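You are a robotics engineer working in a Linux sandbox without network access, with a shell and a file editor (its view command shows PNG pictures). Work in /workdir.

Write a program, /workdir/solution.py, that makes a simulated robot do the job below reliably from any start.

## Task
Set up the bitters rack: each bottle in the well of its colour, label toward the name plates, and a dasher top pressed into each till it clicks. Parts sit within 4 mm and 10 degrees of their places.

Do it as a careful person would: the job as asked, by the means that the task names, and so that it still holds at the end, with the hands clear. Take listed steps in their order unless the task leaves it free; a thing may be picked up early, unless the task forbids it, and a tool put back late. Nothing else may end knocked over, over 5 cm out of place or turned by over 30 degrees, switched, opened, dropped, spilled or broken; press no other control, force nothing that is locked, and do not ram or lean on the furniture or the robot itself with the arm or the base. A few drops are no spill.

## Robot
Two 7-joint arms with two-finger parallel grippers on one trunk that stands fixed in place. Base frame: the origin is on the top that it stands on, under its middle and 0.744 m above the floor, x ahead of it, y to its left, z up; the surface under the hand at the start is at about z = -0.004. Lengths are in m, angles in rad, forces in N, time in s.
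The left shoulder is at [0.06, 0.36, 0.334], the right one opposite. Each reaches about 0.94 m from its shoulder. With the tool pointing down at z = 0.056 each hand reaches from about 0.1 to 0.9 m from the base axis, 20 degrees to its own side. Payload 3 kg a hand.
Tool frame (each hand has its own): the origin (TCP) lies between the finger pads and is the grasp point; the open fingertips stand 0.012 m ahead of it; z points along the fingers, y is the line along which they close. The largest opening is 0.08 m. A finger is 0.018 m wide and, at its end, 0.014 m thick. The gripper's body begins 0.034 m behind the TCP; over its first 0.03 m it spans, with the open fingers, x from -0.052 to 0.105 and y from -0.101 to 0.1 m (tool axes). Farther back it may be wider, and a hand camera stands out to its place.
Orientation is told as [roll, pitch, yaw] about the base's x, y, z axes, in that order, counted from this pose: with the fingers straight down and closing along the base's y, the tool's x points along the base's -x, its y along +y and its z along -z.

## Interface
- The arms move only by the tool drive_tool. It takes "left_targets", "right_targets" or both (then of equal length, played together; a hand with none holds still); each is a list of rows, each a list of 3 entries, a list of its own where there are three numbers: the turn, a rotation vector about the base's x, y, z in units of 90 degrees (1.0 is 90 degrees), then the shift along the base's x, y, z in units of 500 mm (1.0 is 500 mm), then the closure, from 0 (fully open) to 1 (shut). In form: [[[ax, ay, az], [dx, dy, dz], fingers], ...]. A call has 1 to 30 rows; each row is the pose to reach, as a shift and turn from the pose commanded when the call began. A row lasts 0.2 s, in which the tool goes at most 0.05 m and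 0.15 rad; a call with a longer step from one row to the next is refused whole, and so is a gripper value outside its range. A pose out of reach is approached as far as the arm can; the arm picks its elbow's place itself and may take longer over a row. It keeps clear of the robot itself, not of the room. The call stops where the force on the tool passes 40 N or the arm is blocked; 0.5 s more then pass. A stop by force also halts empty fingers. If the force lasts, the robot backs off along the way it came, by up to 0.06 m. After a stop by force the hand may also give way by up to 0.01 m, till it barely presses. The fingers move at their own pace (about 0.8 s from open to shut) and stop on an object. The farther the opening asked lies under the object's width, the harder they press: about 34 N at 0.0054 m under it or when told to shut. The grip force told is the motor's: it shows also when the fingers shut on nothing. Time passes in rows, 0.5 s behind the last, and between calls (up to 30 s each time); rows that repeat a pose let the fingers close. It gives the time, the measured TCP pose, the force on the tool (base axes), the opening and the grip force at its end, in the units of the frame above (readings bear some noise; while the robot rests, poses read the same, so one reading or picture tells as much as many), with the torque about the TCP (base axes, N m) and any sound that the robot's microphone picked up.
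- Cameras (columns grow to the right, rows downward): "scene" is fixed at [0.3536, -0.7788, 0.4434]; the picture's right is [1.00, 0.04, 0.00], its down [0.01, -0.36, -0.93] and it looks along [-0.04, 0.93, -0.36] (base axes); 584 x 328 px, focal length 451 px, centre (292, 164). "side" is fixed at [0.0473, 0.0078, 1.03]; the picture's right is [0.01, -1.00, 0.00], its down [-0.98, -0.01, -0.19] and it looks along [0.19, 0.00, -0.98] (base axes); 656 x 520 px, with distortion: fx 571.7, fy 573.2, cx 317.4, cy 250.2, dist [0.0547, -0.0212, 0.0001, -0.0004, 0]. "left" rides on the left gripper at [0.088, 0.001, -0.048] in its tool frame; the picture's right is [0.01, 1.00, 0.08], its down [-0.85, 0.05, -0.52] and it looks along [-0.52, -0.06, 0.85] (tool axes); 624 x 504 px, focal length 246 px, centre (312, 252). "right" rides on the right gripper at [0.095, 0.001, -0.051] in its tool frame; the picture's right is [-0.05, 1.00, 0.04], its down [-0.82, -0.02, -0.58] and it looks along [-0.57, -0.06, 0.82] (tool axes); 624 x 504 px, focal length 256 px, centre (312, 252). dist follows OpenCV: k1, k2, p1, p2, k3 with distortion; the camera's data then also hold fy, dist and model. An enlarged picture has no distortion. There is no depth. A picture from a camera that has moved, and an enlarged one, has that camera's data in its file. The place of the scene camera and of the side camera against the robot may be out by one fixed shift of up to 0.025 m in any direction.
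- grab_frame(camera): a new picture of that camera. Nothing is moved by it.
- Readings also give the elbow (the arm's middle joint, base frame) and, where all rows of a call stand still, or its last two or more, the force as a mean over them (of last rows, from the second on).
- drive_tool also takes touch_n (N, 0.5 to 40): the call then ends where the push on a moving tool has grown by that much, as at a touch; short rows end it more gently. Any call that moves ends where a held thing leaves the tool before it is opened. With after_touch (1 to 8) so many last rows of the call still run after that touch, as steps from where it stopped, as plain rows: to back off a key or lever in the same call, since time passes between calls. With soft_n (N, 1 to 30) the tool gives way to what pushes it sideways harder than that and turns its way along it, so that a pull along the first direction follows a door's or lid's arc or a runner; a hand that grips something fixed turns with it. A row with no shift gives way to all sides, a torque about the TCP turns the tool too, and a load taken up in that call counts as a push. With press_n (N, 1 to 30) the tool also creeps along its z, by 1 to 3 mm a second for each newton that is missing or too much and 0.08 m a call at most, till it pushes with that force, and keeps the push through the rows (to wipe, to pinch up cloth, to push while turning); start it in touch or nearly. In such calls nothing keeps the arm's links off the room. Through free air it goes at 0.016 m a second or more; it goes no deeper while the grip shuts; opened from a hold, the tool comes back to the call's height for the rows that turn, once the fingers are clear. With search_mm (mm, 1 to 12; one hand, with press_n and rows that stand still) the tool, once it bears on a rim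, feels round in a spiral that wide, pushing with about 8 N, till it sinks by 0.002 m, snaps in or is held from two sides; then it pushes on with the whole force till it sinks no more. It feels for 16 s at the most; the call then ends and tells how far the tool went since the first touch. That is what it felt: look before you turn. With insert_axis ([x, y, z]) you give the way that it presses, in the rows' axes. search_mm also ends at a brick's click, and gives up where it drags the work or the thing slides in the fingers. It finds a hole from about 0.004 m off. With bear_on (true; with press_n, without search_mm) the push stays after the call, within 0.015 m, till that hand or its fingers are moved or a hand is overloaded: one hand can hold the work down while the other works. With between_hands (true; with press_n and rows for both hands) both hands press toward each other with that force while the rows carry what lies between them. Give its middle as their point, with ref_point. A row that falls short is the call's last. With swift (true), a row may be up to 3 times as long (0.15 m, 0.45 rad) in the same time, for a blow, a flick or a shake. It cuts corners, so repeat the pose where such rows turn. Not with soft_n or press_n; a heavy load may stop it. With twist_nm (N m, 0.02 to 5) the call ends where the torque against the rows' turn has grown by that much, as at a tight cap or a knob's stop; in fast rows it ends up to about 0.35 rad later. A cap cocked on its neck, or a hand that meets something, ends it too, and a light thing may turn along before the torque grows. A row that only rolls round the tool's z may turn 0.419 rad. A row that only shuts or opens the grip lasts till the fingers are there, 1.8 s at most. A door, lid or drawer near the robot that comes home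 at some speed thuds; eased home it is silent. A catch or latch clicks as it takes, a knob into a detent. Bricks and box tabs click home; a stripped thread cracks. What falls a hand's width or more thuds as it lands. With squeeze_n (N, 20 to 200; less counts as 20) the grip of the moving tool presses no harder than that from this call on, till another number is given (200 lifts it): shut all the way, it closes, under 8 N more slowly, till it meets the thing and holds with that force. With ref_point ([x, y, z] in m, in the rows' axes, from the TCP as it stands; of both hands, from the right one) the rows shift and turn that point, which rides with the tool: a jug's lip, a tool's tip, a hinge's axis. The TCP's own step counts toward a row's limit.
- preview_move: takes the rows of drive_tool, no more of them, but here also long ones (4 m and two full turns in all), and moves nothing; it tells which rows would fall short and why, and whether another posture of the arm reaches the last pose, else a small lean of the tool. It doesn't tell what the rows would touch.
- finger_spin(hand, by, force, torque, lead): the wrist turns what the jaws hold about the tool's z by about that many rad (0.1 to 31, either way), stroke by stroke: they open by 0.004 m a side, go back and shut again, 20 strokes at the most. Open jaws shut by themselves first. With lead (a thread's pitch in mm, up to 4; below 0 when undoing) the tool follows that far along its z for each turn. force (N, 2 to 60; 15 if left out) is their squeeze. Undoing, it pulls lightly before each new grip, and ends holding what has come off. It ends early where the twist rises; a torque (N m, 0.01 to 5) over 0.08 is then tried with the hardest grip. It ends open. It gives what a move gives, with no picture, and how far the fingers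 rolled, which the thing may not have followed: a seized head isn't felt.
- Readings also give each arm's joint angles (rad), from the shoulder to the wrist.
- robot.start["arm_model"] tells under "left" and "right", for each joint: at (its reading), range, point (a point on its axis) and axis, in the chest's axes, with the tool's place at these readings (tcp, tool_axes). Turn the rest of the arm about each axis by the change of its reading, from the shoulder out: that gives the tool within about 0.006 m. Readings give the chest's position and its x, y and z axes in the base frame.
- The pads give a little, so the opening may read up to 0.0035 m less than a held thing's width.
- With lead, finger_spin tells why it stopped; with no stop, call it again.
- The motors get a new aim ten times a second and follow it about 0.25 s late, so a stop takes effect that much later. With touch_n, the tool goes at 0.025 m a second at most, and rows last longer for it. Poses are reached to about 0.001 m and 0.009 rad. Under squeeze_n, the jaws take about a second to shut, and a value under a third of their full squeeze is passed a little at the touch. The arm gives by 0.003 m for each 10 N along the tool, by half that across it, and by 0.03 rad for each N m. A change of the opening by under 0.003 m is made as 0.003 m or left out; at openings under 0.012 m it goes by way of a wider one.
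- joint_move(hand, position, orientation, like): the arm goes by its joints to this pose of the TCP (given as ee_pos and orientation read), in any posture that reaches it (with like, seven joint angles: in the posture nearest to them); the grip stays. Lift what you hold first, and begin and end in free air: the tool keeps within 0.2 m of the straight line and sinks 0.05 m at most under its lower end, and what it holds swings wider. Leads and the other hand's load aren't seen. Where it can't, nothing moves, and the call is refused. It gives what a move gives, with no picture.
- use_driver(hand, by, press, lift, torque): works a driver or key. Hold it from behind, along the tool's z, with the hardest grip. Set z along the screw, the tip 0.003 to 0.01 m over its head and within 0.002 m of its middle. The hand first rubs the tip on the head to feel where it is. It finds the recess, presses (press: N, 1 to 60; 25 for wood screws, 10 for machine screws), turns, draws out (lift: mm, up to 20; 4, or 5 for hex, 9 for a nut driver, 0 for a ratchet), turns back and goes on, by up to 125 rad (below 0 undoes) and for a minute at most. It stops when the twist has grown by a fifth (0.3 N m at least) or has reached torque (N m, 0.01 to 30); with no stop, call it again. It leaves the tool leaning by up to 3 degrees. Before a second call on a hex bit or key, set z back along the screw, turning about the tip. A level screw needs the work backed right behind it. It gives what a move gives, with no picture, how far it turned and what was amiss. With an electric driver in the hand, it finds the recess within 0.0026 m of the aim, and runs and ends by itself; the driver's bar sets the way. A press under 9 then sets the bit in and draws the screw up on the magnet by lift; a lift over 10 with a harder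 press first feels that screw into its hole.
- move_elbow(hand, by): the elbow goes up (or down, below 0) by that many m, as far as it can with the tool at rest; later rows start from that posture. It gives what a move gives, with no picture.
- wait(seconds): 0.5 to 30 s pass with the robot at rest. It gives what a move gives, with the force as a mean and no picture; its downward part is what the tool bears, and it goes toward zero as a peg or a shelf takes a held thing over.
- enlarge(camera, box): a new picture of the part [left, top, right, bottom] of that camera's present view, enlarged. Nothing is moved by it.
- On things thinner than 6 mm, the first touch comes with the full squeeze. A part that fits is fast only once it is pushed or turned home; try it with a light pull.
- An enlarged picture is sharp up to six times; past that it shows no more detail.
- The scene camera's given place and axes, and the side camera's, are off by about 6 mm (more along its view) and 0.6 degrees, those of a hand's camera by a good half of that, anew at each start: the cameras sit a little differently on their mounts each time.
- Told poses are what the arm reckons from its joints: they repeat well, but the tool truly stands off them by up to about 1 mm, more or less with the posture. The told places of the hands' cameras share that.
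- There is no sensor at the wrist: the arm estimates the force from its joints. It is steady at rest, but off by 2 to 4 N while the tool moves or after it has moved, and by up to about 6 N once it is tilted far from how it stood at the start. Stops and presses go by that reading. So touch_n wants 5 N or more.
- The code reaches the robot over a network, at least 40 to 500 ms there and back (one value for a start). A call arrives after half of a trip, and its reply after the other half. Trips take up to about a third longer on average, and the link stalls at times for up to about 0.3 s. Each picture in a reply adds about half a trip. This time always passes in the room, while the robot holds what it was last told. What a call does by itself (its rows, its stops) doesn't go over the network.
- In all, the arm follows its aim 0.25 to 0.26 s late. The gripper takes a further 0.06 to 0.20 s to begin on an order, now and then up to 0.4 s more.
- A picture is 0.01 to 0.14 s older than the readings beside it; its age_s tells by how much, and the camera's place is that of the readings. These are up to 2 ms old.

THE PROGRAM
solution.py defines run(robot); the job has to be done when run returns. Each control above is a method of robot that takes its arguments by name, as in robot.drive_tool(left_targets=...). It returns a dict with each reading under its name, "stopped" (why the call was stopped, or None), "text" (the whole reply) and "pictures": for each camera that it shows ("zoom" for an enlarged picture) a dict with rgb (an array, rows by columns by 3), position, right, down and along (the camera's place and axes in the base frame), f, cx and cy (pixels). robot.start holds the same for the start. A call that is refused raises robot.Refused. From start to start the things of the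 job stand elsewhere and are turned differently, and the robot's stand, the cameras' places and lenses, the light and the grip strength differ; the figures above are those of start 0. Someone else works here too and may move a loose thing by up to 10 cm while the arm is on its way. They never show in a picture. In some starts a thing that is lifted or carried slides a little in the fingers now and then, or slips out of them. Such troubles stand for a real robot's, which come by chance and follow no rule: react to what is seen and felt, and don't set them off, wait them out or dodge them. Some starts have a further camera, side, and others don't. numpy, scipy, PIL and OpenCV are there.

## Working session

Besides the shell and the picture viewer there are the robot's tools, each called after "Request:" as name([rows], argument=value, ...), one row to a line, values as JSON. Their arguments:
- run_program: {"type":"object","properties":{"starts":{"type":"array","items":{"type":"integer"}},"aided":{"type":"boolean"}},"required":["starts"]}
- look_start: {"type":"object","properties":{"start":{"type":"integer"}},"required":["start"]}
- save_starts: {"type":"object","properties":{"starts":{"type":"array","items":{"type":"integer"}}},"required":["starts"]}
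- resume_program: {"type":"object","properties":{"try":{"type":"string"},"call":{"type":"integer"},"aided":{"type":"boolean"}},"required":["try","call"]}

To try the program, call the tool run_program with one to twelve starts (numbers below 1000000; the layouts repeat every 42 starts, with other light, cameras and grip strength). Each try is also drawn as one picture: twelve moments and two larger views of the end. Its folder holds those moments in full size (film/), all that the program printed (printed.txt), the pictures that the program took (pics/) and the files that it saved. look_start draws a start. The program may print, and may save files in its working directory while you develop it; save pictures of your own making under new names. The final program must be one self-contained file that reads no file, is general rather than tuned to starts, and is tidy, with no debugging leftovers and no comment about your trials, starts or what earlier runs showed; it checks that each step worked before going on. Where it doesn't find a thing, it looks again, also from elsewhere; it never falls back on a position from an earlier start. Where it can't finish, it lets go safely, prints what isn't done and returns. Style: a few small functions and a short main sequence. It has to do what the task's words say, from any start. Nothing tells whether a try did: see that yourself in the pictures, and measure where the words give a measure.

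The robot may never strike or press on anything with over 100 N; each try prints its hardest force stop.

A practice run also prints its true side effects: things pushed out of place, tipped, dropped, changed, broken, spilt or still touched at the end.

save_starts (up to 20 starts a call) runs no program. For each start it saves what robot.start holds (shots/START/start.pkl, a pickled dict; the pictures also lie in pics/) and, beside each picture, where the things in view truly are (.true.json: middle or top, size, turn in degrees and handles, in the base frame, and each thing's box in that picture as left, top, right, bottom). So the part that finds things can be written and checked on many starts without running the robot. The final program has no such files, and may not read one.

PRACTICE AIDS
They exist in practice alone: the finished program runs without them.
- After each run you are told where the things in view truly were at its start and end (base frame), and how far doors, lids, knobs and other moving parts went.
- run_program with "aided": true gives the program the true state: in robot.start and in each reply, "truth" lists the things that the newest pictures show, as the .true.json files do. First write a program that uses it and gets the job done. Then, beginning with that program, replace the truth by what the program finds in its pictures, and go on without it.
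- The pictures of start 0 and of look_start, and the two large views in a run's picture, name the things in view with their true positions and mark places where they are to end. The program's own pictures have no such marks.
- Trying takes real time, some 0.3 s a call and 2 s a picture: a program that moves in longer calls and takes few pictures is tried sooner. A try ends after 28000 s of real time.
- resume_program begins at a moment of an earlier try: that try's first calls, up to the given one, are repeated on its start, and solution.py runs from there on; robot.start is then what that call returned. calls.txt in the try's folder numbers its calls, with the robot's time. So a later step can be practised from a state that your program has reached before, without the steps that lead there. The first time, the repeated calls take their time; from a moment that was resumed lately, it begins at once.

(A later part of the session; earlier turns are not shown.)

```bash
cd /workdir/dev; cat debug.py build.sh lib.py e1.py e2.py runlog.py ed.py truth.py; ls ../runs/014_start3; cat ../runs/014_start3/printed.txt | tail -30; df -h /workdir | tail -1; du -sh ../runs/*
```

```text
import pickle,time,sys,builtins
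LOG=[];EV=[];_run=run;W=[None]
def note(*a): EV.append(f'[{SPY.n}] '+' '.join(map(str,a)))
def print(*a): note(*a); builtins.print(f'[{SPY.n}]',*a)
class Spy:
    def __init__(s,r): s.r=r; s.start=r.start; s.Refused=r.Refused; s.S=dict(r.start); s.n=0
    def __getattr__(s,n):
        def call(**k):
            if s.n>1100: raise SystemExit
            try: r=getattr(s.r,n)(**k)
            except s.r.Refused as e:
                note('REFUSED',n,e,np.round(k.get('like',0),2),s.S.get(k.get('hand','')+'_joint angles')); raise
            s.n+=1
            if r['pictures']:
                h=k['camera']; f=sys._getframe(1); st=[]; th=None
                while f: st.append(f.f_code.co_name); th=th or f.f_locals.get('load') or f.f_locals.get('thing'); f=f.f_back
                kind=th.name.split()[-1] if th else ''
                tag='calib' if 'rack_view' in st else 'survey' if 'survey' in st else 'held_'+kind if 'check_hold' in st else ('re_' if 'fetch' in st else 'press_' if 'press_top' in st else 'put_')+kind if 'recheck' in st else kind
                LOG.append(dict(tag=tag,arm=h,truth=r.get('truth'),call=s.n,reading={a:b for a,b in s.S.items() if a.startswith(h)},guess=th and th.pose,name=th and th.name,fits=[]))
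            elif n!='preview_move':
                s.S.update(r); h=k.get('hand') or ('left' if 'left_targets' in k else 'right')
                ex={a[-20:]:b for a,b in r.items() if not a.startswith(('stopped','text','time','truth','pictures','chest','left_','right_','left joints','right joints','stops so'))}
                st=r['stopped'][:90] if r['stopped'] and 'as much as was asked' not in r['stopped'] else ''
                if n=='joint_move' and abs(np.array(k['like'])-r[h+'_joint angles']).max()>.3: ex['posture']=(np.round(k['like'],2).tolist(),r[h+'_joint angles'])
                if ex or st: note('!',n,h,st,ex)
            return r
        return call
def _wrap(name,fmt,pre=lambda a:None):
    f=globals()[name]
    def g(*a,**k):
        p=pre(a); r=f(*a,**k); t=fmt(a,r,p)
        if t: note(name,t)
        return r
    globals()[name]=g
_wrap('fetch',lambda a,r,p:f'{a[1].thing.name[:6]} {r.name[0]} c{a[1].cost:.1f} w{r.width*1000:.1f} tilt {np.degrees(np.arccos(-r.pose[2,2])):.0f}',lambda a:note('plan',a[1].thing.name,a[1].thing.place.round(3),a[1].arm.name,a[1].posture.round(2)))
_wrap('lower',lambda a,r,p:((a[0].load().place-a[1][:3,3])*1000).round(1).tolist())
_wrap('press_top',lambda a,r,p:a[1])
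_wrap('chart_table',lambda a,r,p:{k:np.round(np.float64(v),1).tolist() for k,v in SC.items()})
_wrap('calibrate',lambda a,r,p:[(x.mount_error*1000).ravel().round(1).tolist() for x in a[0].arms]+[a[0].rack.place.round(4),round(a[0].size,4)])
def _fit(a,r,p):
    LOG[-1]['fits'].append((a[1].name,p,a[1].pose,r))
    return f"{LOG[-1]['tag']} {a[1].name} {r:.2f} {((a[1].pose-p)[:3,3]*1000).round(1)} {np.degrees(turn_between(p,a[1].pose)).round(1)}"
_wrap('locate',_fit,lambda a:a[1].pose)
def run(robot):
    global SPY
    SPY=Spy(robot); t=time.time(); np.set_printoptions(suppress=True,linewidth=200)
    try: _run(SPY)
    finally:
        pickle.dump(LOG,open('log.pkl','wb')); open('events.txt','w').write('\n'.join(EV)+'\n'); print('real %.0f cpu %.0f'%(time.time()-t,time.process_time()))
cd /workdir/dev; cat p1_geo.py p2_arm.py p3_plan.py p4_look.py p4_see.py p5_job.py $1 > ../solution.py; python3 -m py_compile ../solution.py; rm -rf ../__pycache__
import sys,time,os
for f in ('p1_geo','p2_arm','p3_plan','p4_look','p4_see','p5_job'): exec(compile(open(f'/workdir/dev/{f}.py').read(),f'/workdir/dev/{f}.py','exec'))
from truth import layout,start
from runlog import log,runs,load
from sheet import sheet,save
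np.set_printoptions(precision=2,suppress=True,linewidth=200)
def blank(s=0):
    class R: pass
    R.start=start(s); return World([Arm(R,'left'),Arm(R,'right')],[])
def mkview(w,l):
    a=w.arms[l['arm']=='right']; a.reading=l['reading']; return View(a,load(l['file']))
def yaw(t): return np.degrees(np.arctan2(*t.pose[1::-1,0 if t.upright else 2]))
def centre(t): return t.point(UP*(.052 if t.parts is BOTTLE else 0)+Y*(.1 if t.parts is LEAFLET else 0))
def err(t,T,mod=360):
    c=[u for u in T if t.name.split()[0] in u['name']]
    if not c: return np.full(3,np.nan)
    u=min(c,key=lambda u:norm(u['centre']-centre(t))); return np.r_[(centre(t)-u['centre'])[:2]*1000,(yaw(t)-u['yaw']+mod/2)%mod-mod/2]
def draw(view,things,edges=True):
    im=view.rgb.copy(); im[np.isnan(view.tones[...,0])]//=2
    for t in things:
        for p in [k[0] for k in t.looks] or t.parts[:1]:
            cv2.polylines(im,[np.int32(cv2.convexHull(np.float32(view.project(t.point(p.points))))*8)],True,(0,255,255),1,cv2.LINE_AA,3)
        if edges and t.looks:
            e=find_edges(view,t,.0025)
            for p,k in zip(e[2],e[3]): cv2.circle(im,tuple(np.int32(p.round()).tolist()),2,(255,255,255) if k>.5 else (0,0,0),-1)
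    return im
import pickle
def calibrated(r,fresh=False):
    L=log(r); w=blank(); f=r+'/cal.pkl'
    if os.path.exists(f) and not fresh:
        P,s,E=pickle.load(open(f,'rb')); w.rack=Thing('rack',RACK,P,s,looks=[(p,INKS[k],.3) for p,k in zip(PLATES,FLAVOURS)])
        for a,e in zip(w.arms,E): a.mount_error=e
        return w,L
    V=[mkview(w,l) for l in [l for l in L if l['tag']=='survey'][:6]]; chart_table(w,V); C=[mkview(w,l) for l in L if l['tag']=='calib']
    for v in V: balance(v)
    for v in V+C: v.hide([v.hand]).hide(w.bottles.values(),.008)
    calibrate(w,V+C); pickle.dump((w.rack.pose,w.size,[a.mount_error for a in w.arms]),open(f,'wb')); return w,L
def from_t(t,s):
    c=np.array(t['centre']); y=np.radians(t['yaw'])
    if t['name']=='dasher top': return top_at(lying(c,y) if t['tilt']>60 else frame(c),s)
    return bottle_at(t['name'].split()[0],frame(c-UP*.052*s,UP*y),s)
def picture(v,P): return cv2.remap(v.rgb,np.float32(v.project(P)),None,cv2.INTER_LINEAR)
from lib import *
ims=[]
for r in runs(sys.argv[1]+'*'):
    L=log(r); w=blank(); S=[l for l in L if l['tag']=='survey'][:6]; V=[mkview(w,l) for l in S]; T=sum((l['truth'] for l in S),[])
    t0=time.time(); chart_table(w,V); t1=time.time(); print(r[-11:],w.flavours==list(FLAVOURS),err(w.rack,T))
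    C=[mkview(w,l) for l in L if l['tag']=='calib']
    for v in V: balance(v)
    for v in V+C: v.hide([v.hand,*w.bottles.values()],.006)
    calibrate(w,V+C); u=[u for u in T if 'rack' in u['name']][0]
    print('  cal',len(C),err(w.rack,T),'z %.1f'%((w.height-u['foot_top_z'][0])*1000),'s %.4f'%(w.size/u['size'][0]*.35),[(a.mount_error*1000).ravel().round(1) for a in w.arms],'%.1f %.1f s'%(t1-t0,time.time()-t1),np.array([agreement(v,w.rack) for v in V+C]))
    if C: ims.append(draw(C[0],[w.rack]))
    chart_table(w,V); print('  ',{k:np.round(np.float64(v),1).tolist() for k,v in SC.items()}); print('  ',[(t.name[:3],err(t,T,180)[:3 if t in w.fixtures else 2].round(0).tolist()) for t in w.things()[1:]])
    ims.append(draw(V[1],w.things(),False))
save('a.jpg',sheet(ims[:8],4,420,339))
from lib import *
ims=[];lab=[];R={}
def central(v,T,name): 
    c=[t for t in T if name in t['name']]
    return min(c,key=lambda t:norm(v.project(np.array([t['centre']]))[0]-np.array(v.rgb.shape[1::-1])/2)) if c else None
ink=[[],[]]
for r in runs(sys.argv[1]+'*'):
    w,L=calibrated(r)
    for l in L:
        tag=l['tag']
        if tag not in sys.argv[2].split(','): continue
        v=mkview(w,l); u=central(v,l['truth'],'bottle' if 'bottle' in tag else 'dasher top')
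        if u is None: continue
        t=from_t(u,w.size); j=frame(np.r_[RNG.normal(0,.003,2),0]); t0=time.time()
        if tag in('bottle','top'): t.pose[2,3]=w.height+(.011*w.size if tag=='top' else 0)
        if tag=='bottle':
            sc=locate(v.hide([v.hand]),t,[j@t.pose@spin(UP,k+10) for k in (0,30,60)])
            k=int(round(-err(t,[u])[2]/90))%4; s=label_ink(v,t); ink[0].append(s[k]); ink[1]+=list(np.delete(s,k))
        elif tag=='top': sc=locate(v.hide([v.hand]),t,[j@lying(t.place,np.radians(k)) for k in range(0,360,45)])
        elif tag.startswith('held'):
            t.pose=l['guess']; sc=locate(v.hide([v.hand],0) if 'bottle' in tag else v,t,[t.pose],spread=IN_HAND,axes=v.arm.pose)
        else: sc=locate(v.hide([v.hand]),t,[j@t.pose])
        e=np.r_[err(t,[u],90 if 'bottle' in tag else 360),(centre(t)[2]-u['centre'][2])*1000,np.degrees(np.arccos(min(1,t.pose[2,2])))-u['tilt'],sc,time.time()-t0]; R.setdefault(tag,[]).append(e)
        bad=max(abs(e[:2]).max()/2,abs(e[2])/3 if t.parts is BOTTLE or tag=='top' else 0,.4/max(np.nan_to_num(sc),.1),abs(e[4])/2)
        ims.append((bad,draw(v,[t]),r[-10:]+os.path.basename(l['file'])[:3]+str(e[:6].round(1)))); ims=sorted(ims,key=lambda k:-k[0])[:8]
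for k,e in R.items(): print(k,len(e),'med|e|',np.nanmedian(np.abs(e),0),'p90',np.nanpercentile(np.abs(e),90,0),'mean',np.nanmean(e,0),'minscore',np.sort(np.array(e)[:,5])[:5])
if ink[0]: print('ink label',np.sort(ink[0])[:8]*100,'blank',-np.sort(-np.array(ink[1]))[:8]*100)
save('a.jpg',sheet([i[1] for i in ims],4,420,339,[i[2][4:] for i in ims]))
import pickle,glob,os,sys
from cam import *
def runs(pat='*'): return sorted(d for d in glob.glob(f'/workdir/runs/{pat}') if os.path.exists(d+'/log.pkl'))
def log(d):
    L=pickle.load(open(d+'/log.pkl','rb'))
    fs=sorted((f for f in glob.glob(d+'/pics/*.png') if not os.path.basename(f).startswith('000_')),key=lambda f:int(os.path.basename(f).split('_')[0]))
    for l,f in zip(L,fs): l['file']=f
    return [l for l in L if 'file' in l]
if __name__=='__main__':
    from sheet import sheet,save
    pat,tags,cols,w=sys.argv[1],sys.argv[2].split(','),int(sys.argv[3]),int(sys.argv[4]); sl=eval('np.s_[%s]'%(sys.argv[5] if len(sys.argv)>5 else ':'))
    L=[l for d in runs(pat+'*') for l in log(d) if l['tag'] in tags or tags==['all']][sl]
    save('a.jpg',sheet([load(l['file'])['rgb'] for l in L],cols,w,w*504//624,[l['file'].split('/')[3][:3]+'/'+os.path.basename(l['file'])[:3]+' '+l['tag'] for l in L]))
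def sub(f,a,b,n=1):
    s=open(f).read(); assert s.count(a)==n,(f,a,s.count(a)); open(f,'w').write(s.replace(a,b))
def swap(f,name,new):
    """replace a top-level def/class"""
    import re
    s=open(f).read(); m=re.search(r'^(def|class) '+name+r'\b.*?(?=^\n\n\S|\Z)',s,re.S|re.M); assert m,name
    tail=s[m.end():]; open(f,'w').write(s[:m.start()]+(new.strip('\n')+'\n'+(tail or '\n\n') if new else tail[2:]))
import json,glob,pickle,numpy as np
def truth(s):
    T=[]
    for f in sorted(glob.glob(f'/workdir/shots/{s}/pics/*.true.json')):
        for t in json.load(open(f))['things']:
            if not any(u['name']==t['name'] and u.get('centre')==t.get('centre') for u in T): T.append(t)
    return T
def start(s): return pickle.load(open(f'/workdir/shots/{s}/start.pkl','rb'))
import os
def layout(s):
    T=[]
    for k in range(s%42,400,42):
        if os.path.exists(f'/workdir/shots/{k}'):
            for t in truth(k):
                if not any(u['name']==t['name'] and np.linalg.norm(np.array(u['centre'])-t['centre'])<0.015 for u in T): T.append(t)
    return T
calls.txt
events.txt
film
film.png
log.pkl
pics
printed.txt
solution.py
[203] Looking again: the top left the fingers.
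[315] Looking again: the top is not where it was.
[352] Looking again: the top did not go down all the way.
[472] real 797 cpu 199
/dev/vda        252G  2.1G   80G   3% /
5.7M	../runs/004_start0
11M	../runs/005_start0
11M	../runs/006_start0
13M	../runs/007_start0
8.1M	../runs/008_start0
47M	../runs/009_start0
5.8M	../runs/010_start0
5.9M	../runs/011_start0
43M	../runs/012_start0
54M	../runs/012_start1
54M	../runs/012_start2
60M	../runs/012_start3
4.2M	../runs/013_start3
45M	../runs/014_start3
```

Request:
run_program(starts=[0,1,2,4,5,6,7,8,9,10,11,12], aided=true)

```text
start 0: the program ran to its end; ended at 1247 s after 484 calls; force stops 0; side effects: none; picture: runs/015_start0/film.png
truly, at the start (base frame, m): bitters rack middle [0.403, -0.018, 0.015], turned -103.0 degrees; orange bitters bottle middle [0.324, 0.339, 0.048], turned -173.0 degrees; celery bitters bottle middle [0.239, -0.256, 0.048], turned -32.0 degrees; cherry bitters bottle middle [0.1, 0.078, 0.048], turned -80.0 degrees; lemon bitters bottle middle [0.377, 0.228, 0.048], turned -62.0 degrees; lavender bitters bottle middle [0.012, -0.129, 0.048], turned 47.0 degrees; dasher top middle [0.262, 0.102, 0.007], turned 40.0 degrees; dasher top middle [0.187, 0.195, 0.007], turned 89.0 degrees; dasher top middle [0.159, 0.118, 0.007], turned -92.0 degrees; dasher top middle [0.087, -0.072, 0.007], turned -158.0 degrees; dasher top middle [0.285, -0.062, 0.007], turned 73.0 degrees; leaflet middle [0.59, -0.052, 0.134], turned -99.0 degrees
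truly, at the end (base frame, m): bitters rack middle [0.403, -0.018, 0.015], turned -103.0 degrees; orange bitters bottle middle [0.447, 0.112, 0.061], turned -103.0 degrees; celery bitters bottle middle [0.431, 0.047, 0.061], turned 77.0 degrees; cherry bitters bottle middle [0.416, -0.021, 0.061], turned -103.0 degrees; lemon bitters bottle middle [0.4, -0.088, 0.061], turned -103.0 degrees; lavender bitters bottle middle [0.384, -0.156, 0.061], turned -103.0 degrees; dasher top middle [0.384, -0.156, 0.121], turned -72.0 degrees; dasher top middle [0.416, -0.021, 0.121], turned 2.0 degrees; dasher top middle [0.447, 0.112, 0.121], turned 60.0 degrees; dasher top middle [0.431, 0.047, 0.121], turned 169.0 degrees; dasher top middle [0.4, -0.088, 0.121], turned 139.0 degrees
[285] Looking again: the top did not go down all the way.
[347] Looking again: the top is not where it was.
[482] real 1730 cpu 244

start 1: the program ran to its end; ended at 895 s after 379 calls; force stops 0; side effects: none; picture: runs/015_start1/film.png
truly, at the start (base frame, m): bitters rack middle [0.387, 0.145, 0.013], turned -92.0 degrees; orange bitters bottle middle [0.247, 0.42, 0.047], turned 148.0 degrees; celery bitters bottle middle [0.147, -0.085, 0.047], turned 59.0 degrees; cherry bitters bottle middle [0.35, 0.431, 0.047], turned -162.0 degrees; lemon bitters bottle middle [0.483, -0.071, 0.047], turned 7.0 degrees; lavender bitters bottle middle [0.163, 0.163, 0.047], turned -105.0 degrees; dasher top middle [0.257, 0.258, 0.005], turned 100.0 degrees; dasher top middle [0.167, 0.106, 0.005], turned 113.0 degrees; dasher top middle [0.269, -0.094, 0.005], turned 37.0 degrees; dasher top middle [0.495, 0.22, 0.005], turned 94.0 degrees; dasher top middle [0.415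, -0.185, 0.005], turned -45.0 degrees; leaflet middle [0.659, 0.179, 0.123], turned -79.0 degrees
truly, at the end (base frame, m): bitters rack middle [0.387, 0.145, 0.013], turned -92.0 degrees; orange bitters bottle middle [0.405, 0.286, 0.061], turned -92.0 degrees; celery bitters bottle middle [0.403, 0.216, 0.061], turned -92.0 degrees; cherry bitters bottle middle [0.401, 0.145, 0.061], turned -90.0 degrees; lemon bitters bottle middle [0.399, 0.073, 0.061], turned -92.0 degrees; lavender bitters bottle middle [0.398, 0.002, 0.061], turned -91.0 degrees; dasher top middle [0.403, 0.216, 0.122], turned -41.0 degrees; dasher top middle [0.405, 0.286, 0.122], turned -35.0 degrees; dasher top middle [0.398, 0.002, 0.122], turned -55.0 degrees; dasher top middle [0.401, 0.145, 0.122], turned -33.0 degrees; dasher top middle [0.399, 0.073, 0.122], turned -43.0 degrees
[379] real 1290 cpu 197

start 2: the program ran to its end; ended at 1863 s after 846 calls; force stops 0; side effects: none; picture: runs/015_start2/film.png
truly, at the start (base frame, m): bitters rack middle [0.478, 0.056, 0.009], turned 103.0 degrees; orange bitters bottle middle [0.055, 0.228, 0.041], turned 11.0 degrees; celery bitters bottle middle [0.302, 0.161, 0.041], turned -135.0 degrees; cherry bitters bottle middle [0.283, -0.319, 0.041], turned 115.0 degrees; lemon bitters bottle middle [0.188, 0.288, 0.041], turned -65.0 degrees; lavender bitters bottle middle [0.402, -0.205, 0.041], turned 86.0 degrees; dasher top middle [0.434, -0.126, 0.001], turned -47.0 degrees; dasher top middle [0.209, -0.161, 0.001], turned 177.0 degrees; dasher top middle [0.396, -0.375, 0.001], turned 11.0 degrees; dasher top middle [0.332, 0.036, 0.001], turned 11.0 degrees; dasher top middle [0.471,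 -0.204, 0.001], turned 171.0 degrees; leaflet middle [0.681, 0.002, 0.124], turned -77.0 degrees
truly, at the end (base frame, m): bitters rack middle [0.478, 0.056, 0.009], turned 103.0 degrees; orange bitters bottle middle [0.496, -0.076, 0.054], turned 103.0 degrees; celery bitters bottle middle [0.481, -0.012, 0.054], turned 104.0 degrees; cherry bitters bottle middle [0.466, 0.054, 0.054], turned 104.0 degrees; lemon bitters bottle middle [0.449, 0.119, 0.054], turned 104.0 degrees; lavender bitters bottle middle [0.435, 0.183, 0.054], turned -77.0 degrees; dasher top middle [0.434, -0.126, 0.001], turned -47.0 degrees; dasher top middle [0.435, 0.183, 0.113], turned 73.0 degrees; dasher top middle [0.466, 0.054, 0.113], turned -37.0 degrees; dasher top middle [0.286, 0.326, 0.001], turned -5.0 degrees; dasher top middle [0.496, -0.076, 0.113], turned -102.0 degrees
[74] Looking again: the right arm has no clear way.
[205] Looking again: the lemon bottle left the fingers.
[249] Looking again: the lemon bottle has moved.
[290] Looking again: the lemon bottle has moved.
[334] Looking again: the lemon bottle has moved.
[376] Looking again: the lemon bottle has moved.
[419] Looking again: the lemon bottle has moved.
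[462] Looking again: the lemon bottle has moved.
solution.py:1331: RuntimeWarning: invalid value encountered in arccos
  _wrap('fetch',lambda a,r,p:f'{a[1].thing.name[:6]} {r.name[0]} c{a[1].cost:.1f} w{r.width*1000:.1f} tilt {np.degrees(np.arccos(-r.pose[2,2])):.0f}',lambda a:note('plan',a[1].thing.name,a[1].thing.place.round(3),a[1].arm.name,a[1].posture.round(2)))
[602] Looking again: the top left the fingers.
[661] Looking again: row 1 steps farther than a row can; nothing moved.
[703] Looking again: row 1 steps farther than a row can; nothing moved.
[746] Looking again: row 1 steps farther than a row can; nothing moved.
[788] Looking again: row 1 steps farther than a row can; nothing moved.
[830] Looking again: row 1 steps farther than a row can; nothing moved.
[832] Looking again: the top left the fingers.
[834] Not done: the orange bottle has no top clicked in.
[834] Not done: the celery bottle has no top clicked in.
[834] Not done: the cherry bottle has no top clicked in.
[834] Not done: the lemon bottle has no top clicked in.
[834] Not done: the lavender bottle has no top clicked in.
[834] real 2414 cpu 446

start 4: the program ran to its end; ended at 1396 s after 554 calls; force stops 0; side effects: none; picture: runs/015_start4/film.png
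truly, at the start (base frame, m): bitters rack middle [0.4, -0.063, 0.013], turned -66.0 degrees; orange bitters bottle middle [0.136, -0.211, 0.045], turned -39.0 degrees; celery bitters bottle middle [0.125, 0.254, 0.045], turned 110.0 degrees; cherry bitters bottle middle [0.492, -0.354, 0.045], turned 35.0 degrees; lemon bitters bottle middle [0.166, -0.037, 0.045], turned -35.0 degrees; lavender bitters bottle middle [0.125, 0.108, 0.045], turned 35.0 degrees; dasher top middle [0.237, 0.131, 0.005], turned 84.0 degrees; dasher top middle [0.407, -0.26, 0.005], turned 126.0 degrees; dasher top middle [0.454, -0.447, 0.005], turned 81.0 degrees; dasher top middle [0.264, -0.289, 0.005], turned -112.0 degrees; dasher top middle [0.251, -0.054, 0.005], turned 7.0 degrees; leaflet middle [0.598, -0.003, 0.122], turned -77.0 degrees
truly, at the end (base frame, m): bitters rack middle [0.4, -0.063, 0.013], turned -66.0 degrees; orange bitters bottle middle [0.357, 0.066, 0.058], turned -66.0 degrees; celery bitters bottle middle [0.384, 0.003, 0.058], turned -66.0 degrees; cherry bitters bottle middle [0.411, -0.057, 0.058], turned -156.0 degrees; lemon bitters bottle middle [0.439, -0.119, 0.058], turned -64.0 degrees; lavender bitters bottle middle [0.466, -0.181, 0.058], turned -66.0 degrees; dasher top middle [0.466, -0.181, 0.116], turned -77.0 degrees; dasher top middle [0.439, -0.119, 0.116], turned -178.0 degrees; dasher top middle [0.411, -0.057, 0.116], turned 64.0 degrees; dasher top middle [0.384, 0.003, 0.116], turned 15.0 degrees; dasher top middle [0.357, 0.066, 0.116], turned 64.0 degrees
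[80] Looking again: the orange bottle did not go down all the way.
[142] Looking again: the orange bottle did not go down all the way.
[206] Looking again: the orange bottle did not go down all the way.
[553] real 2076 cpu 330

start 5: the program ran to its end; ended at 1641 s after 646 calls; force stops 0; side effects: none; picture: runs/015_start5/film.png
truly, at the start (base frame, m): bitters rack middle [0.393, -0.133, 0.015], turned 79.0 degrees; orange bitters bottle middle [0.095, -0.107, 0.047], turned -28.0 degrees; celery bitters bottle middle [0.389, 0.309, 0.047], turned 113.0 degrees; cherry bitters bottle middle [0.282, 0.174, 0.047], turned -110.0 degrees; lemon bitters bottle middle [0.185, -0.258, 0.047], turned -148.0 degrees; lavender bitters bottle middle [0.19, 0.06, 0.047], turned 105.0 degrees; dasher top middle [0.503, 0.072, 0.006], turned 145.0 degrees; dasher top middle [0.413, 0.157, 0.006], turned -82.0 degrees; dasher top middle [0.286, 0.023, 0.006], turned -180.0 degrees; dasher top middle [0.354, -0.394, 0.006], turned -84.0 degrees; dasher top middle [0.272, -0.178, 0.006], turned 37.0 degrees; leaflet middle [0.605, -0.177, 0.138], turned -105.0 degrees; dasher block middle [0.221, -0.108, 0.004], turned -103.0 degrees
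truly, at the end (base frame, m): bitters rack middle [0.393, -0.133, 0.015], turned 79.0 degrees; orange bitters bottle middle [0.354, -0.268, 0.061], turned 79.0 degrees; celery bitters bottle middle [0.466, 0.285, 0.021], turned 74.0 degrees; cherry bitters bottle middle [0.379, -0.13, 0.061], turned 78.0 degrees; lemon bitters bottle middle [0.393, -0.064, 0.061], turned 78.0 degrees; lavender bitters bottle middle [0.406, 0.005, 0.061], turned 83.0 degrees; dasher top middle [0.503, 0.072, 0.006], turned 145.0 degrees; dasher top middle [0.413, 0.157, 0.006], turned -82.0 degrees; dasher top middle [0.286, 0.023, 0.006], turned -180.0 degrees; dasher top middle [0.354, -0.394, 0.006], turned -84.0 degrees; dasher top middle [0.461, 0.389, 0.006], turned 4.0 degrees
[111] Looking again: the celery bottle left the fingers.
[144] Looking again: the celery bottle is not where it seemed to be.
[176] Looking again: the celery bottle is not where it seemed to be.
[294] Looking again: no grip reaches the remaining bottles.
[326] Looking again: no grip reaches the remaining bottles.
[357] Looking again: no grip reaches the remaining bottles.
[389] Looking again: no grip reaches the remaining bottles.
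[422] Looking again: no grip reaches the remaining bottles.
[454] Looking again: no grip reaches the remaining bottles.
[486] Looking again: no grip reaches the remaining bottles.
[518] Looking again: no grip reaches the remaining bottles.
[551] Looking again: the celery bottle is not where it seemed to be.
[582] Looking again: no grip reaches the remaining bottles.
[613] Looking again: no grip reaches the remaining bottles.
[644] Looking again: no grip reaches the remaining bottles.
[646] Not done: the orange bottle has no top clicked in.
[646] Not done: the celery bottle is not in its well.
[646] Not done: the celery bottle has no top clicked in.
[646] Not done: the cherry bottle has no top clicked in.
[646] Not done: the lemon bottle has no top clicked in.
[646] Not done: the lavender bottle has no top clicked in.
[646] real 2440 cpu 611

start 6: the program ran to its end; ended at 1021 s after 535 calls; force stops 0; side effects: none; picture: runs/015_start6/film.png
truly, at the start (base frame, m): bitters rack middle [0.413, 0.03, 0.016], turned -95.0 degrees; orange bitters bottle middle [0.411, -0.343, 0.048], turned 103.0 degrees; celery bitters bottle middle [0.099, 0.157, 0.048], turned -172.0 degrees; cherry bitters bottle middle [0.166, -0.197, 0.048], turned -176.0 degrees; lemon bitters bottle middle [0.315, 0.246, 0.048], turned 146.0 degrees; lavender bitters bottle middle [0.239, 0.341, 0.048], turned -78.0 degrees; dasher top middle [0.153, 0.22, 0.008], turned -167.0 degrees; dasher top middle [0.533, -0.2, 0.008], turned -72.0 degrees; dasher top middle [0.263, 0.041, 0.008], turned 72.0 degrees; dasher top middle [0.293, -0.076, 0.008], turned -61.0 degrees; dasher top middle [0.422, -0.223, 0.008], turned -114.0 degrees; leaflet middle [0.639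, 0.024, 0.12], turned -74.0 degrees
truly, at the end (base frame, m): bitters rack middle [0.413, 0.03, 0.016], turned -95.0 degrees; orange bitters bottle middle [0.437, 0.162, 0.061], turned -95.0 degrees; celery bitters bottle middle [0.431, 0.096, 0.061], turned -94.0 degrees; cherry bitters bottle middle [0.426, 0.029, 0.061], turned -95.0 degrees; lemon bitters bottle middle [0.42, -0.039, 0.061], turned -94.0 degrees; lavender bitters bottle middle [0.414, -0.105, 0.061], turned -94.0 degrees; dasher top middle [0.437, 0.162, 0.119], turned 149.0 degrees; dasher top middle [0.42, -0.039, 0.119], turned 57.0 degrees; dasher top middle [0.414, -0.105, 0.119], turned -84.0 degrees; dasher top middle [0.431, 0.096, 0.119], turned 175.0 degrees; dasher top middle [0.426, 0.029, 0.119], turned -45.0 degrees
[213] Looking again: the top is askew in the fingers.
[263] Looking again: the top is askew in the fingers.
[344] Looking again: the top left the fingers.
[435] Looking again: the top left the fingers.
[535] real 1575 cpu 242

start 7: the program ran to its end; ended at 1031 s after 533 calls; force stops 0; side effects: none; picture: runs/015_start7/film.png
truly, at the start (base frame, m): bitters rack middle [0.439, 0.148, 0.014], turned 83.0 degrees; orange bitters bottle middle [0.358, -0.154, 0.047], turned 161.0 degrees; celery bitters bottle middle [0.302, 0.396, 0.047], turned -2.0 degrees; cherry bitters bottle middle [0.351, 0.303, 0.047], turned -130.0 degrees; lemon bitters bottle middle [0.265, 0.032, 0.047], turned -5.0 degrees; lavender bitters bottle middle [0.139, -0.09, 0.047], turned 25.0 degrees; dasher top middle [0.176, 0.081, 0.005], turned 163.0 degrees; dasher top middle [0.119, 0.156, 0.005], turned -169.0 degrees; dasher top middle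 [0.347, 0.117, 0.005], turned 32.0 degrees; dasher top middle [0.413, -0.234, 0.005], turned 65.0 degrees; dasher top middle [0.343, -0.037, 0.005], turned 105.0 degrees; leaflet middle [0.629, -0.031, 0.136], turned -90.0 degrees
truly, at the end (base frame, m): bitters rack middle [0.439, 0.148, 0.014], turned 83.0 degrees; orange bitters bottle middle [0.41, 0.01, 0.06], turned 84.0 degrees; celery bitters bottle middle [0.419, 0.08, 0.06], turned 83.0 degrees; cherry bitters bottle middle [0.426, 0.149, 0.06], turned 83.0 degrees; lemon bitters bottle middle [0.434, 0.219, 0.06], turned 85.0 degrees; lavender bitters bottle middle [0.442, 0.288, 0.06], turned 85.0 degrees; dasher top middle [0.41, 0.01, 0.121], turned 25.0 degrees; dasher top middle [0.442, 0.288, 0.121], turned -29.0 degrees; dasher top middle [0.426, 0.149, 0.121], turned -82.0 degrees; dasher top middle [0.419, 0.08, 0.121], turned -47.0 degrees; dasher top middle [0.434, 0.219, 0.121], turned -134.0 degrees
[234] Looking again: the left arm has no clear way.
[257] Looking again: the left arm has no clear way.
[282] Looking again: the left arm has no clear way.
[345] Looking again: the left arm has no clear way.
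[366] Looking again: the left arm has no clear way.
[506] Looking again: the top is not where it was.
[533] real 1721 cpu 283

start 8: the program ran to its end; ended at 1707 s after 679 calls; force stops 0; side effects: none; picture: runs/015_start8/film.png
truly, at the start (base frame, m): bitters rack middle [0.415, 0.146, 0.016], turned 72.0 degrees; orange bitters bottle middle [0.226, -0.078, 0.048], turned 174.0 degrees; celery bitters bottle middle [0.55, 0.393, 0.048], turned -119.0 degrees; cherry bitters bottle middle [0.343, -0.186, 0.048], turned -85.0 degrees; lemon bitters bottle middle [0.43, 0.436, 0.048], turned -109.0 degrees; lavender bitters bottle middle [0.218, 0.19, 0.048], turned -118.0 degrees; dasher top middle [0.331, 0.282, 0.008], turned 25.0 degrees; dasher top middle [0.344, -0.055, 0.008], turned -179.0 degrees; dasher top middle [0.125, -0.241, 0.008], turned -79.0 degrees; dasher top middle [0.268, -0.162, 0.008], turned -88.0 degrees; dasher top middle [0.16, -0.04, 0.008], turned -84.0 degrees; leaflet middle [0.649, 0.057, 0.129], turned -93.0 degrees; dasher block middle [0.261, 0.075, 0.018], turned -103.0 degrees
truly, at the end (base frame, m): bitters rack middle [0.415, 0.146, 0.016], turned 72.0 degrees; orange bitters bottle middle [0.362, 0.021, 0.061], turned 71.0 degrees; celery bitters bottle middle [0.381, 0.086, 0.061], turned 72.0 degrees; cherry bitters bottle middle [0.403, 0.15, 0.061], turned 73.0 degrees; lemon bitters bottle middle [0.493, 0.467, 0.022], turned -63.0 degrees; lavender bitters bottle middle [0.443, 0.279, 0.061], turned 72.0 degrees; dasher top middle [0.331, 0.282, 0.008], turned 25.0 degrees; dasher top middle [0.344, -0.055, 0.008], turned -179.0 degrees; dasher top middle [0.125, -0.241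, 0.008], turned -79.0 degrees; dasher top middle [0.268, -0.162, 0.008], turned -88.0 degrees; dasher top middle [0.16, -0.04, 0.008], turned -84.0 degrees
[151] Looking again: the lemon bottle left the fingers.
[210] Looking again: the lavender bottle did not go down all the way.
[274] Looking again: no grip reaches the remaining bottles.
[308] Looking again: the lemon bottle is not where it seemed to be.
[343] Looking again: no grip reaches the remaining bottles.
[381] Looking again: the lemon bottle is not where it seemed to be.
[413] Looking again: no grip reaches the remaining bottles.
[445] Looking again: no grip reaches the remaining bottles.
[480] Looking again: the lemon bottle is not where it seemed to be.
[514] Looking again: the lemon bottle is not where it seemed to be.
[545] Looking again: no grip reaches the remaining bottles.
[579] Looking again: the lemon bottle is not where it seemed to be.
[611] Looking again: no grip reaches the remaining bottles.
[642] Looking again: no grip reaches the remaining bottles.
[674] Looking again: no grip reaches the remaining bottles.
[677] Not done: the orange bottle has no top clicked in.
[677] Not done: the celery bottle has no top clicked in.
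[677] Not done: the cherry bottle has no top clicked in.
[677] Not done: the lemon bottle is not in its well.
[677] Not done: the lemon bottle has no top clicked in.
[677] Not done: the lavender bottle has no top clicked in.
[677] real 2354 cpu 538

start 9: the program ran to its end; ended at 1109 s after 580 calls; force stops 0; side effects: none; picture: runs/015_start9/film.png
truly, at the start (base frame, m): bitters rack middle [0.459, 0.126, 0.009], turned -94.0 degrees; orange bitters bottle middle [0.289, 0.295, 0.041], turned 9.0 degrees; celery bitters bottle middle [0.542, 0.368, 0.041], turned -13.0 degrees; cherry bitters bottle middle [0.339, 0.073, 0.041], turned -67.0 degrees; lemon bitters bottle middle [0.328, 0.38, 0.041], turned 67.0 degrees; lavender bitters bottle middle [0.291, -0.149, 0.041], turned 129.0 degrees; dasher top middle [0.173, -0.208, 0.001], turned -139.0 degrees; dasher top middle [0.08, -0.014, 0.001], turned -129.0 degrees; dasher top middle [0.175, 0.077, 0.001], turned 112.0 degrees; dasher top middle [0.356, 0.009, 0.001], turned -9.0 degrees; dasher top middle [0.243, -0.059, 0.001], turned -11.0 degrees; leaflet middle [0.69, 0.094, 0.115], turned -104.0 degrees; dasher block middle [0.264, 0.089, -0.002], turned -114.0 degrees
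truly, at the end (base frame, m): bitters rack middle [0.459, 0.126, 0.009], turned -94.0 degrees; orange bitters bottle middle [0.481, 0.26, 0.054], turned -92.0 degrees; celery bitters bottle middle [0.475, 0.192, 0.054], turned -94.0 degrees; cherry bitters bottle middle [0.471, 0.126, 0.054], turned -93.0 degrees; lemon bitters bottle middle [0.467, 0.058, 0.054], turned -94.0 degrees; lavender bitters bottle middle [0.464, -0.009, 0.054], turned -93.0 degrees; dasher top middle [0.467, 0.058, 0.113], turned -36.0 degrees; dasher top middle [0.08, -0.014, 0.001], turned -129.0 degrees; dasher top middle [0.481, 0.26, 0.113], turned 88.0 degrees; dasher top middle [0.464, -0.009, 0.112], turned -141.0 degrees; dasher top middle [0.471, 0.126, 0.113], turned -52.0 degrees
[281] Looking again: no further top is in sight and within reach.
[320] Looking again: no further top is in sight and within reach.
[342] Looking again: no further top is in sight and within reach.
[362] Looking again: no further top is in sight and within reach.
[382] Looking again: no further top is in sight and within reach.
[401] Looking again: no further top is in sight and within reach.
[420] Looking again: no further top is in sight and within reach.
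[439] Looking again: no further top is in sight and within reach.
[458] Looking again: no further top is in sight and within reach.
[478] Looking again: no further top is in sight and within reach.
[498] Looking again: no further top is in sight and within reach.
[517] Looking again: no further top is in sight and within reach.
[537] Looking again: no further top is in sight and within reach.
[557] Looking again: no further top is in sight and within reach.
[576] Looking again: no further top is in sight and within reach.
[580] Not done: the orange bottle has no top clicked in.
[580] Not done: the celery bottle has no top clicked in.
[580] Not done: the cherry bottle has no top clicked in.
[580] Not done: the lemon bottle has no top clicked in.
[580] real 1780 cpu 309

start 10: the program ran to its end; ended at 785 s after 430 calls; force stops 0; side effects: none; picture: runs/015_start10/film.png
truly, at the start (base frame, m): bitters rack middle [0.415, -0.089, 0.015], turned -105.0 degrees; orange bitters bottle middle [0.161, -0.048, 0.048], turned 81.0 degrees; celery bitters bottle middle [0.284, -0.276, 0.048], turned 7.0 degrees; cherry bitters bottle middle [0.262, 0.14, 0.048], turned 69.0 degrees; lemon bitters bottle middle [0.389, -0.393, 0.048], turned -76.0 degrees; lavender bitters bottle middle [0.56, 0.132, 0.048], turned -15.0 degrees; dasher top middle [0.438, -0.276, 0.007], turned -78.0 degrees; dasher top middle [0.174, -0.22, 0.007], turned 19.0 degrees; dasher top middle [0.475, 0.175, 0.007], turned 3.0 degrees; dasher top middle [0.117, 0.099, 0.007], turned 173.0 degrees; dasher top middle [0.302, -0.395, 0.007], turned -35.0 degrees; leaflet middle [0.606, -0.218, 0.118], turned -90.0 degrees
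truly, at the end (base frame, m): bitters rack middle [0.415, -0.089, 0.015], turned -105.0 degrees; orange bitters bottle middle [0.465, 0.043, 0.062], turned -106.0 degrees; celery bitters bottle middle [0.447, -0.025, 0.062], turned -107.0 degrees; cherry bitters bottle middle [0.428, -0.092, 0.062], turned -105.0 degrees; lemon bitters bottle middle [0.41, -0.159, 0.062], turned -105.0 degrees; lavender bitters bottle middle [0.392, -0.227, 0.062], turned -105.0 degrees; dasher top middle [0.465, 0.043, 0.122], turned 86.0 degrees; dasher top middle [0.41, -0.159, 0.122], turned 2.0 degrees; dasher top middle [0.392, -0.227, 0.122], turned -65.0 degrees; dasher top middle [0.447, -0.025, 0.122], turned -112.0 degrees; dasher top middle [0.428, -0.092, 0.122], turned -51.0 degrees
[224] Looking again: the top is not where it was.
[303] Looking again: row 1 steps farther than a row can; nothing moved.
[425] Looking again: the top is not where it was.
[427] real 1066 cpu 137

start 11: the program ran to its end; ended at 1442 s after 756 calls; force stops 0; side effects: none; picture: runs/015_start11/film.png
truly, at the start (base frame, m): bitters rack middle [0.33, -0.034, 0.01], turned 69.0 degrees; orange bitters bottle middle [0.353, 0.235, 0.042], turned -56.0 degrees; celery bitters bottle middle [0.196, 0.082, 0.042], turned -80.0 degrees; cherry bitters bottle middle [0.211, -0.26, 0.042], turned -121.0 degrees; lemon bitters bottle middle [0.437, 0.219, 0.042], turned 127.0 degrees; lavender bitters bottle middle [0.083, -0.108, 0.042], turned -126.0 degrees; dasher top middle [0.222, 0.155, 0.002], turned 176.0 degrees; dasher top middle [0.183, -0.35, 0.002], turned 175.0 degrees; dasher top middle [0.267, 0.204, 0.002], turned 52.0 degrees; dasher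 top middle [0.435, -0.289, 0.002], turned -143.0 degrees; dasher top middle [0.408, -0.168, 0.002], turned -100.0 degrees; leaflet middle [0.604, -0.047, 0.135], turned -108.0 degrees; dasher block middle [0.187, -0.097, 0.0], turned 79.0 degrees
truly, at the end (base frame, m): bitters rack middle [0.33, -0.034, 0.01], turned 69.0 degrees; orange bitters bottle middle [0.269, -0.155, 0.055], turned 67.0 degrees; celery bitters bottle middle [0.293, -0.092, 0.055], turned 70.0 degrees; cherry bitters bottle middle [0.318, -0.03, 0.055], turned 71.0 degrees; lemon bitters bottle middle [0.343, 0.032, 0.055], turned 69.0 degrees; lavender bitters bottle middle [0.083, -0.108, 0.042], turned -126.0 degrees; dasher top middle [0.222, 0.155, 0.002], turned 176.0 degrees; dasher top middle [0.183, -0.35, 0.002], turned 175.0 degrees; dasher top middle [0.267, 0.204, 0.002], turned 52.0 degrees; dasher top middle [0.435, -0.289, 0.002], turned -143.0 degrees; dasher top middle [0.452, 0.417, 0.002], turned -167.0 degrees
[196] Looking again: the lavender bottle is not where it seemed to be.
[241] Looking again: the lavender bottle is not where it seemed to be.
[278] Looking again: the lavender bottle is not where it seemed to be.
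[314] Looking again: the lavender bottle is not where it seemed to be.
[365] Looking again: the lavender bottle is not where it seemed to be.
[408] Looking again: the lavender bottle is not where it seemed to be.
[443] Looking again: the lavender bottle is not where it seemed to be.
[481] Looking again: the lavender bottle is not where it seemed to be.
[521] Looking again: the lavender bottle is not where it seemed to be.
[557] Looking again: the lavender bottle is not where it seemed to be.
[597] Looking again: the lavender bottle is not where it seemed to be.
[633] Looking again: the lavender bottle is not where it seemed to be.
[673] Looking again: the lavender bottle is not where it seemed to be.
[714] Looking again: the lavender bottle is not where it seemed to be.
[754] Looking again: the lavender bottle is not where it seemed to be.
[756] Not done: the orange bottle has no top clicked in.
[756] Not done: the celery bottle has no top clicked in.
[756] Not done: the cherry bottle has no top clicked in.
[756] Not done: the lemon bottle has no top clicked in.
[756] Not done: the lavender bottle is not in its well.
[756] Not done: the lavender bottle has no top clicked in.
[756] real 2149 cpu 438

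start 12: the program ran to its end; ended at 1461 s after 671 calls; force stops 0; side effects: none; picture: runs/015_start12/film.png
truly, at the start (base frame, m): bitters rack middle [0.399, 0.087, 0.015], turned -84.0 degrees; orange bitters bottle middle [0.131, -0.051, 0.049], turned 131.0 degrees; celery bitters bottle middle [0.212, 0.362, 0.049], turned 88.0 degrees; cherry bitters bottle middle [0.467, 0.349, 0.049], turned 21.0 degrees; lemon bitters bottle middle [0.312, -0.195, 0.049], turned 11.0 degrees; lavender bitters bottle middle [0.09, 0.142, 0.049], turned -46.0 degrees; dasher top middle [0.494, 0.083, 0.007], turned 71.0 degrees; dasher top middle [0.121, -0.248, 0.007], turned 26.0 degrees; dasher top middle [0.172, -0.139, 0.007], turned 112.0 degrees; dasher top middle [0.253, 0.26, 0.007], turned -175.0 degrees; dasher top middle [0.278, 0.141, 0.007], turned 38.0 degrees; leaflet middle [0.692, 0.129, 0.123], turned -92.0 degrees; dasher block middle [0.264, -0.026, 0.004], turned -92.0 degrees
truly, at the end (base frame, m): bitters rack middle [0.399, 0.087, 0.015], turned -84.0 degrees; orange bitters bottle middle [0.398, 0.229, 0.063], turned -85.0 degrees; celery bitters bottle middle [0.406, 0.159, 0.063], turned -84.0 degrees; cherry bitters bottle middle [0.412, 0.088, 0.063], turned -83.0 degrees; lemon bitters bottle middle [0.42, 0.017, 0.063], turned -83.0 degrees; lavender bitters bottle middle [0.427, -0.054, 0.063], turned -82.0 degrees; dasher top middle [0.412, 0.088, 0.126], turned -43.0 degrees; dasher top middle [0.121, -0.248, 0.007], turned 26.0 degrees; dasher top middle [0.427, -0.053, 0.126], turned -56.0 degrees; dasher top middle [0.253, 0.26, 0.007], turned -175.0 degrees; dasher top middle [0.443,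 0.287, 0.007], turned -22.0 degrees
[222] Looking again: the fingers did not get round the top.
[257] Looking again: the fingers did not get round the top.
[287] Looking again: the left arm has no clear way.
[313] Looking again: the left arm has no clear way.
[341] Looking again: the left arm has no clear way.
[372] Looking again: the left arm has no clear way.
[398] Looking again: the left arm has no clear way.
[433] Looking again: the fingers did not get round the top.
[463] Looking again: the left arm has no clear way.
[539] Looking again: the top left the fingers.
[563] Looking again: the left arm has no clear way.
[587] Looking again: the left arm has no clear way.
[611] Looking again: the left arm has no clear way.
[643] Looking again: the fingers did not get round the top.
[668] Looking again: the left arm has no clear way.
[671] Not done: the orange bottle has no top clicked in.
[671] Not done: the celery bottle has no top clicked in.
[671] Not done: the cherry bottle has no top clicked in.
[671] Not done: the lemon bottle has no top clicked in.
[671] Not done: the lavender bottle has no top clicked in.
[671] real 2185 cpu 447
```

```bash
cd /workdir/runs; for s in 5 8 2; do echo "== $s"; grep -n -B4 -A14 "bottle left the fingers" 015_start$s/events.txt | cut -c1-230 | grep -v chart_table | head -24; done
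```

```text
== 5
26-[103] plan celery bottle [ 0.394  0.311 -0.002] left [ 0.32 -0.12 -0.16  2.75 -0.11  0.78 -3.27]
27-[106] locate re_bottle celery bottle 0.70 [-0.7 -3.9  0. ] [ 0.   0.  -2.4]
28-[110] fetch celery l c2.8 w19.6 tilt 15
29-[111] ! joint_move left stopped (left hand): the held thing left the tool; the commanded pose is now the measured  {}
30:[111] Looking again: the celery bottle left the fingers.
32-[128] locate top top 0.72 [-2.5 -0.7  0. ] [ -0.    0.  179.5]
33-[132] locate top top 0.74 [ 1.6 -6.2  0. ] [  0.   -0.  -82.3]
34-[134] locate top top 0.74 [0.3 4.1 0. ] [ -0.    0.  144.4]
35-[136] locate top top 0.72 [ 2.3 -2.2  0. ] [-0.   0.  90.4]
36-[139] locate top top 0.75 [0.8 2.4 0. ] [-0.   0.  -1.7]
37-[142] locate top top 0.21 [0. 0. 0.] [0. 0. 0.]
38-[144] locate bottle celery bottle 0.04 [0. 0. 0.] [0. 0. 0.]
39-[144] Looking again: the celery bottle is not where it seemed to be.
41-[162] locate top top 0.72 [-1.6 -0.6  0. ] [   0.   -0. -180.]
42-[164] locate top top 0.74 [0.4 0.4 0. ] [ -0.    0.  144.3]
43-[166] locate top top 0.74 [ 1.  -5.9  0. ] [  0.   -0.  -82.4]
44-[168] locate top top 0.72 [ 1.3 -2.9  0. ] [-0.   0.  90.2]
== 8
40-[143] locate bottle lemon bottle 0.63 [-1.7  8.6  0. ] [0.  0.  3.3]
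41-[143] plan lemon bottle [ 0.429  0.44  -0.002] left [-0.43 -0.07  0.16  2.72  0.46  0.62  0.86]
42-[147] locate re_bottle lemon bottle 0.72 [ 1.9 -6.   0. ] [0.  0.  0.9]
43-[151] ! drive_tool left stopped in row 4 (left hand): the held thing left the tool; the commanded pose is now the  {}
44:[151] Looking again: the lemon bottle left the fingers.
46-[169] locate top top 0.73 [ 0.2 -8.2  0. ] [  0.   -0.  -83.9]
47-[171] locate top top 0.75 [-4.1 -1.6  0. ] [   0.   -0. -170.]
48-[174] locate top top 0.74 [-0.4  1.7  0. ] [-0.   0.  26.3]
49-[177] locate top top 0.74 [-3.8  0.7  0. ] [   0.    -0.  -179.1]
50-[179] locate top top 0.75 [ 1.7 -8.3  0. ] [  0.   -0.  -78.9]
51-[182] locate bottle lemon bottle 0.38 [0.7 9.3 0. ] [  0.    0.  -12.6]
52-[184] locate bottle lavender bottle 0.50 [ 5.3 -0.9  0. ] [ 0.   0.  60.9]
53-[188] locate bottle lavender bottle 0.44 [-2.3 -2.8  0. ] [ 0.   0.  -3.3]
54-[192] locate bottle lavender bottle 0.51 [-1.  -2.3  0. ] [0.  0.  7.5]
55-[192] plan lavender bottle [ 0.218  0.186 -0.002] right [ 0.35  0.54  0.89  2.17 -0.26  0.62 -1.34]
56-[198] locate re_bottle lavender bottle 0.51 [2.1 2.8 0. ] [ 0.   0.  -4.2]
57-[202] fetch lavend r c3.9 w19.2 tilt 15
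58-[202] REFUSED joint_move it found no way there; nothing moved [-0.46 -0.14  1.61  1.9   0.42  1.24 -1.62] [0.354, 0.536, 0.883, 2.173, -0.264, 0.597, -1.26]
== 2
51-[196] locate bottle lemon bottle 0.61 [-4.3 -8.8  0. ] [ 0.   0.  -0.3]
52-[196] plan lemon bottle [ 0.187  0.284 -0.008] right [ 0.28  1.18  1.21  1.77 -0.7   0.9  -1.2 ]
53-[201] locate re_bottle lemon bottle 0.51 [4.3 1.8 0. ] [ 0.   0.  -0.7]
54-[205] ! drive_tool right stopped in row 4 (right hand): the held thing left the tool; the commanded pose is now the {}
55:[205] Looking again: the lemon bottle left the fingers.
57-[224] locate top top 0.74 [4.5 1.  0. ] [-0.   0.  10.9]
58-[226] locate top top 0.75 [-2.3  2.9  0. ] [ -0.    0.  177.4]
59-[230] locate top top 0.73 [1.4 6.4 0. ] [-0.   0.  93.9]
60-[234] locate top top 0.75 [-4.4  0.6  0. ] [ -0.    0.  170.1]
61-[236] locate top top 0.74 [ 2.7 -2.1  0. ] [  0.   -0.  -46.4]
62-[239] locate bottle lemon bottle 0.62 [ 6.5 -6.2  0. ] [ 0.   0.  29.4]
63-[241] locate bottle lemon bottle 0.59 [-2.   9.2  0. ] [0.  0.  0.2]
64-[243] locate bottle lemon bottle 0.65 [-2.8  0.9  0. ] [ 0.  0. -1.]
65-[243] plan lemon bottle [ 0.19   0.292 -0.008] right [ 0.56  0.72  0.78  2.04 -0.26  0.23 -0.7 ]
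66-[249] locate re_bottle lemon bottle 0.65 [ 0.7 -9.2  0. ] [ 0.  0. -0.]
67-[249] Looking again: the lemon bottle has moved.
69-[268] locate top top 0.73 [4.5 0.6 0. ] [ 0.   0.  10.5]
```

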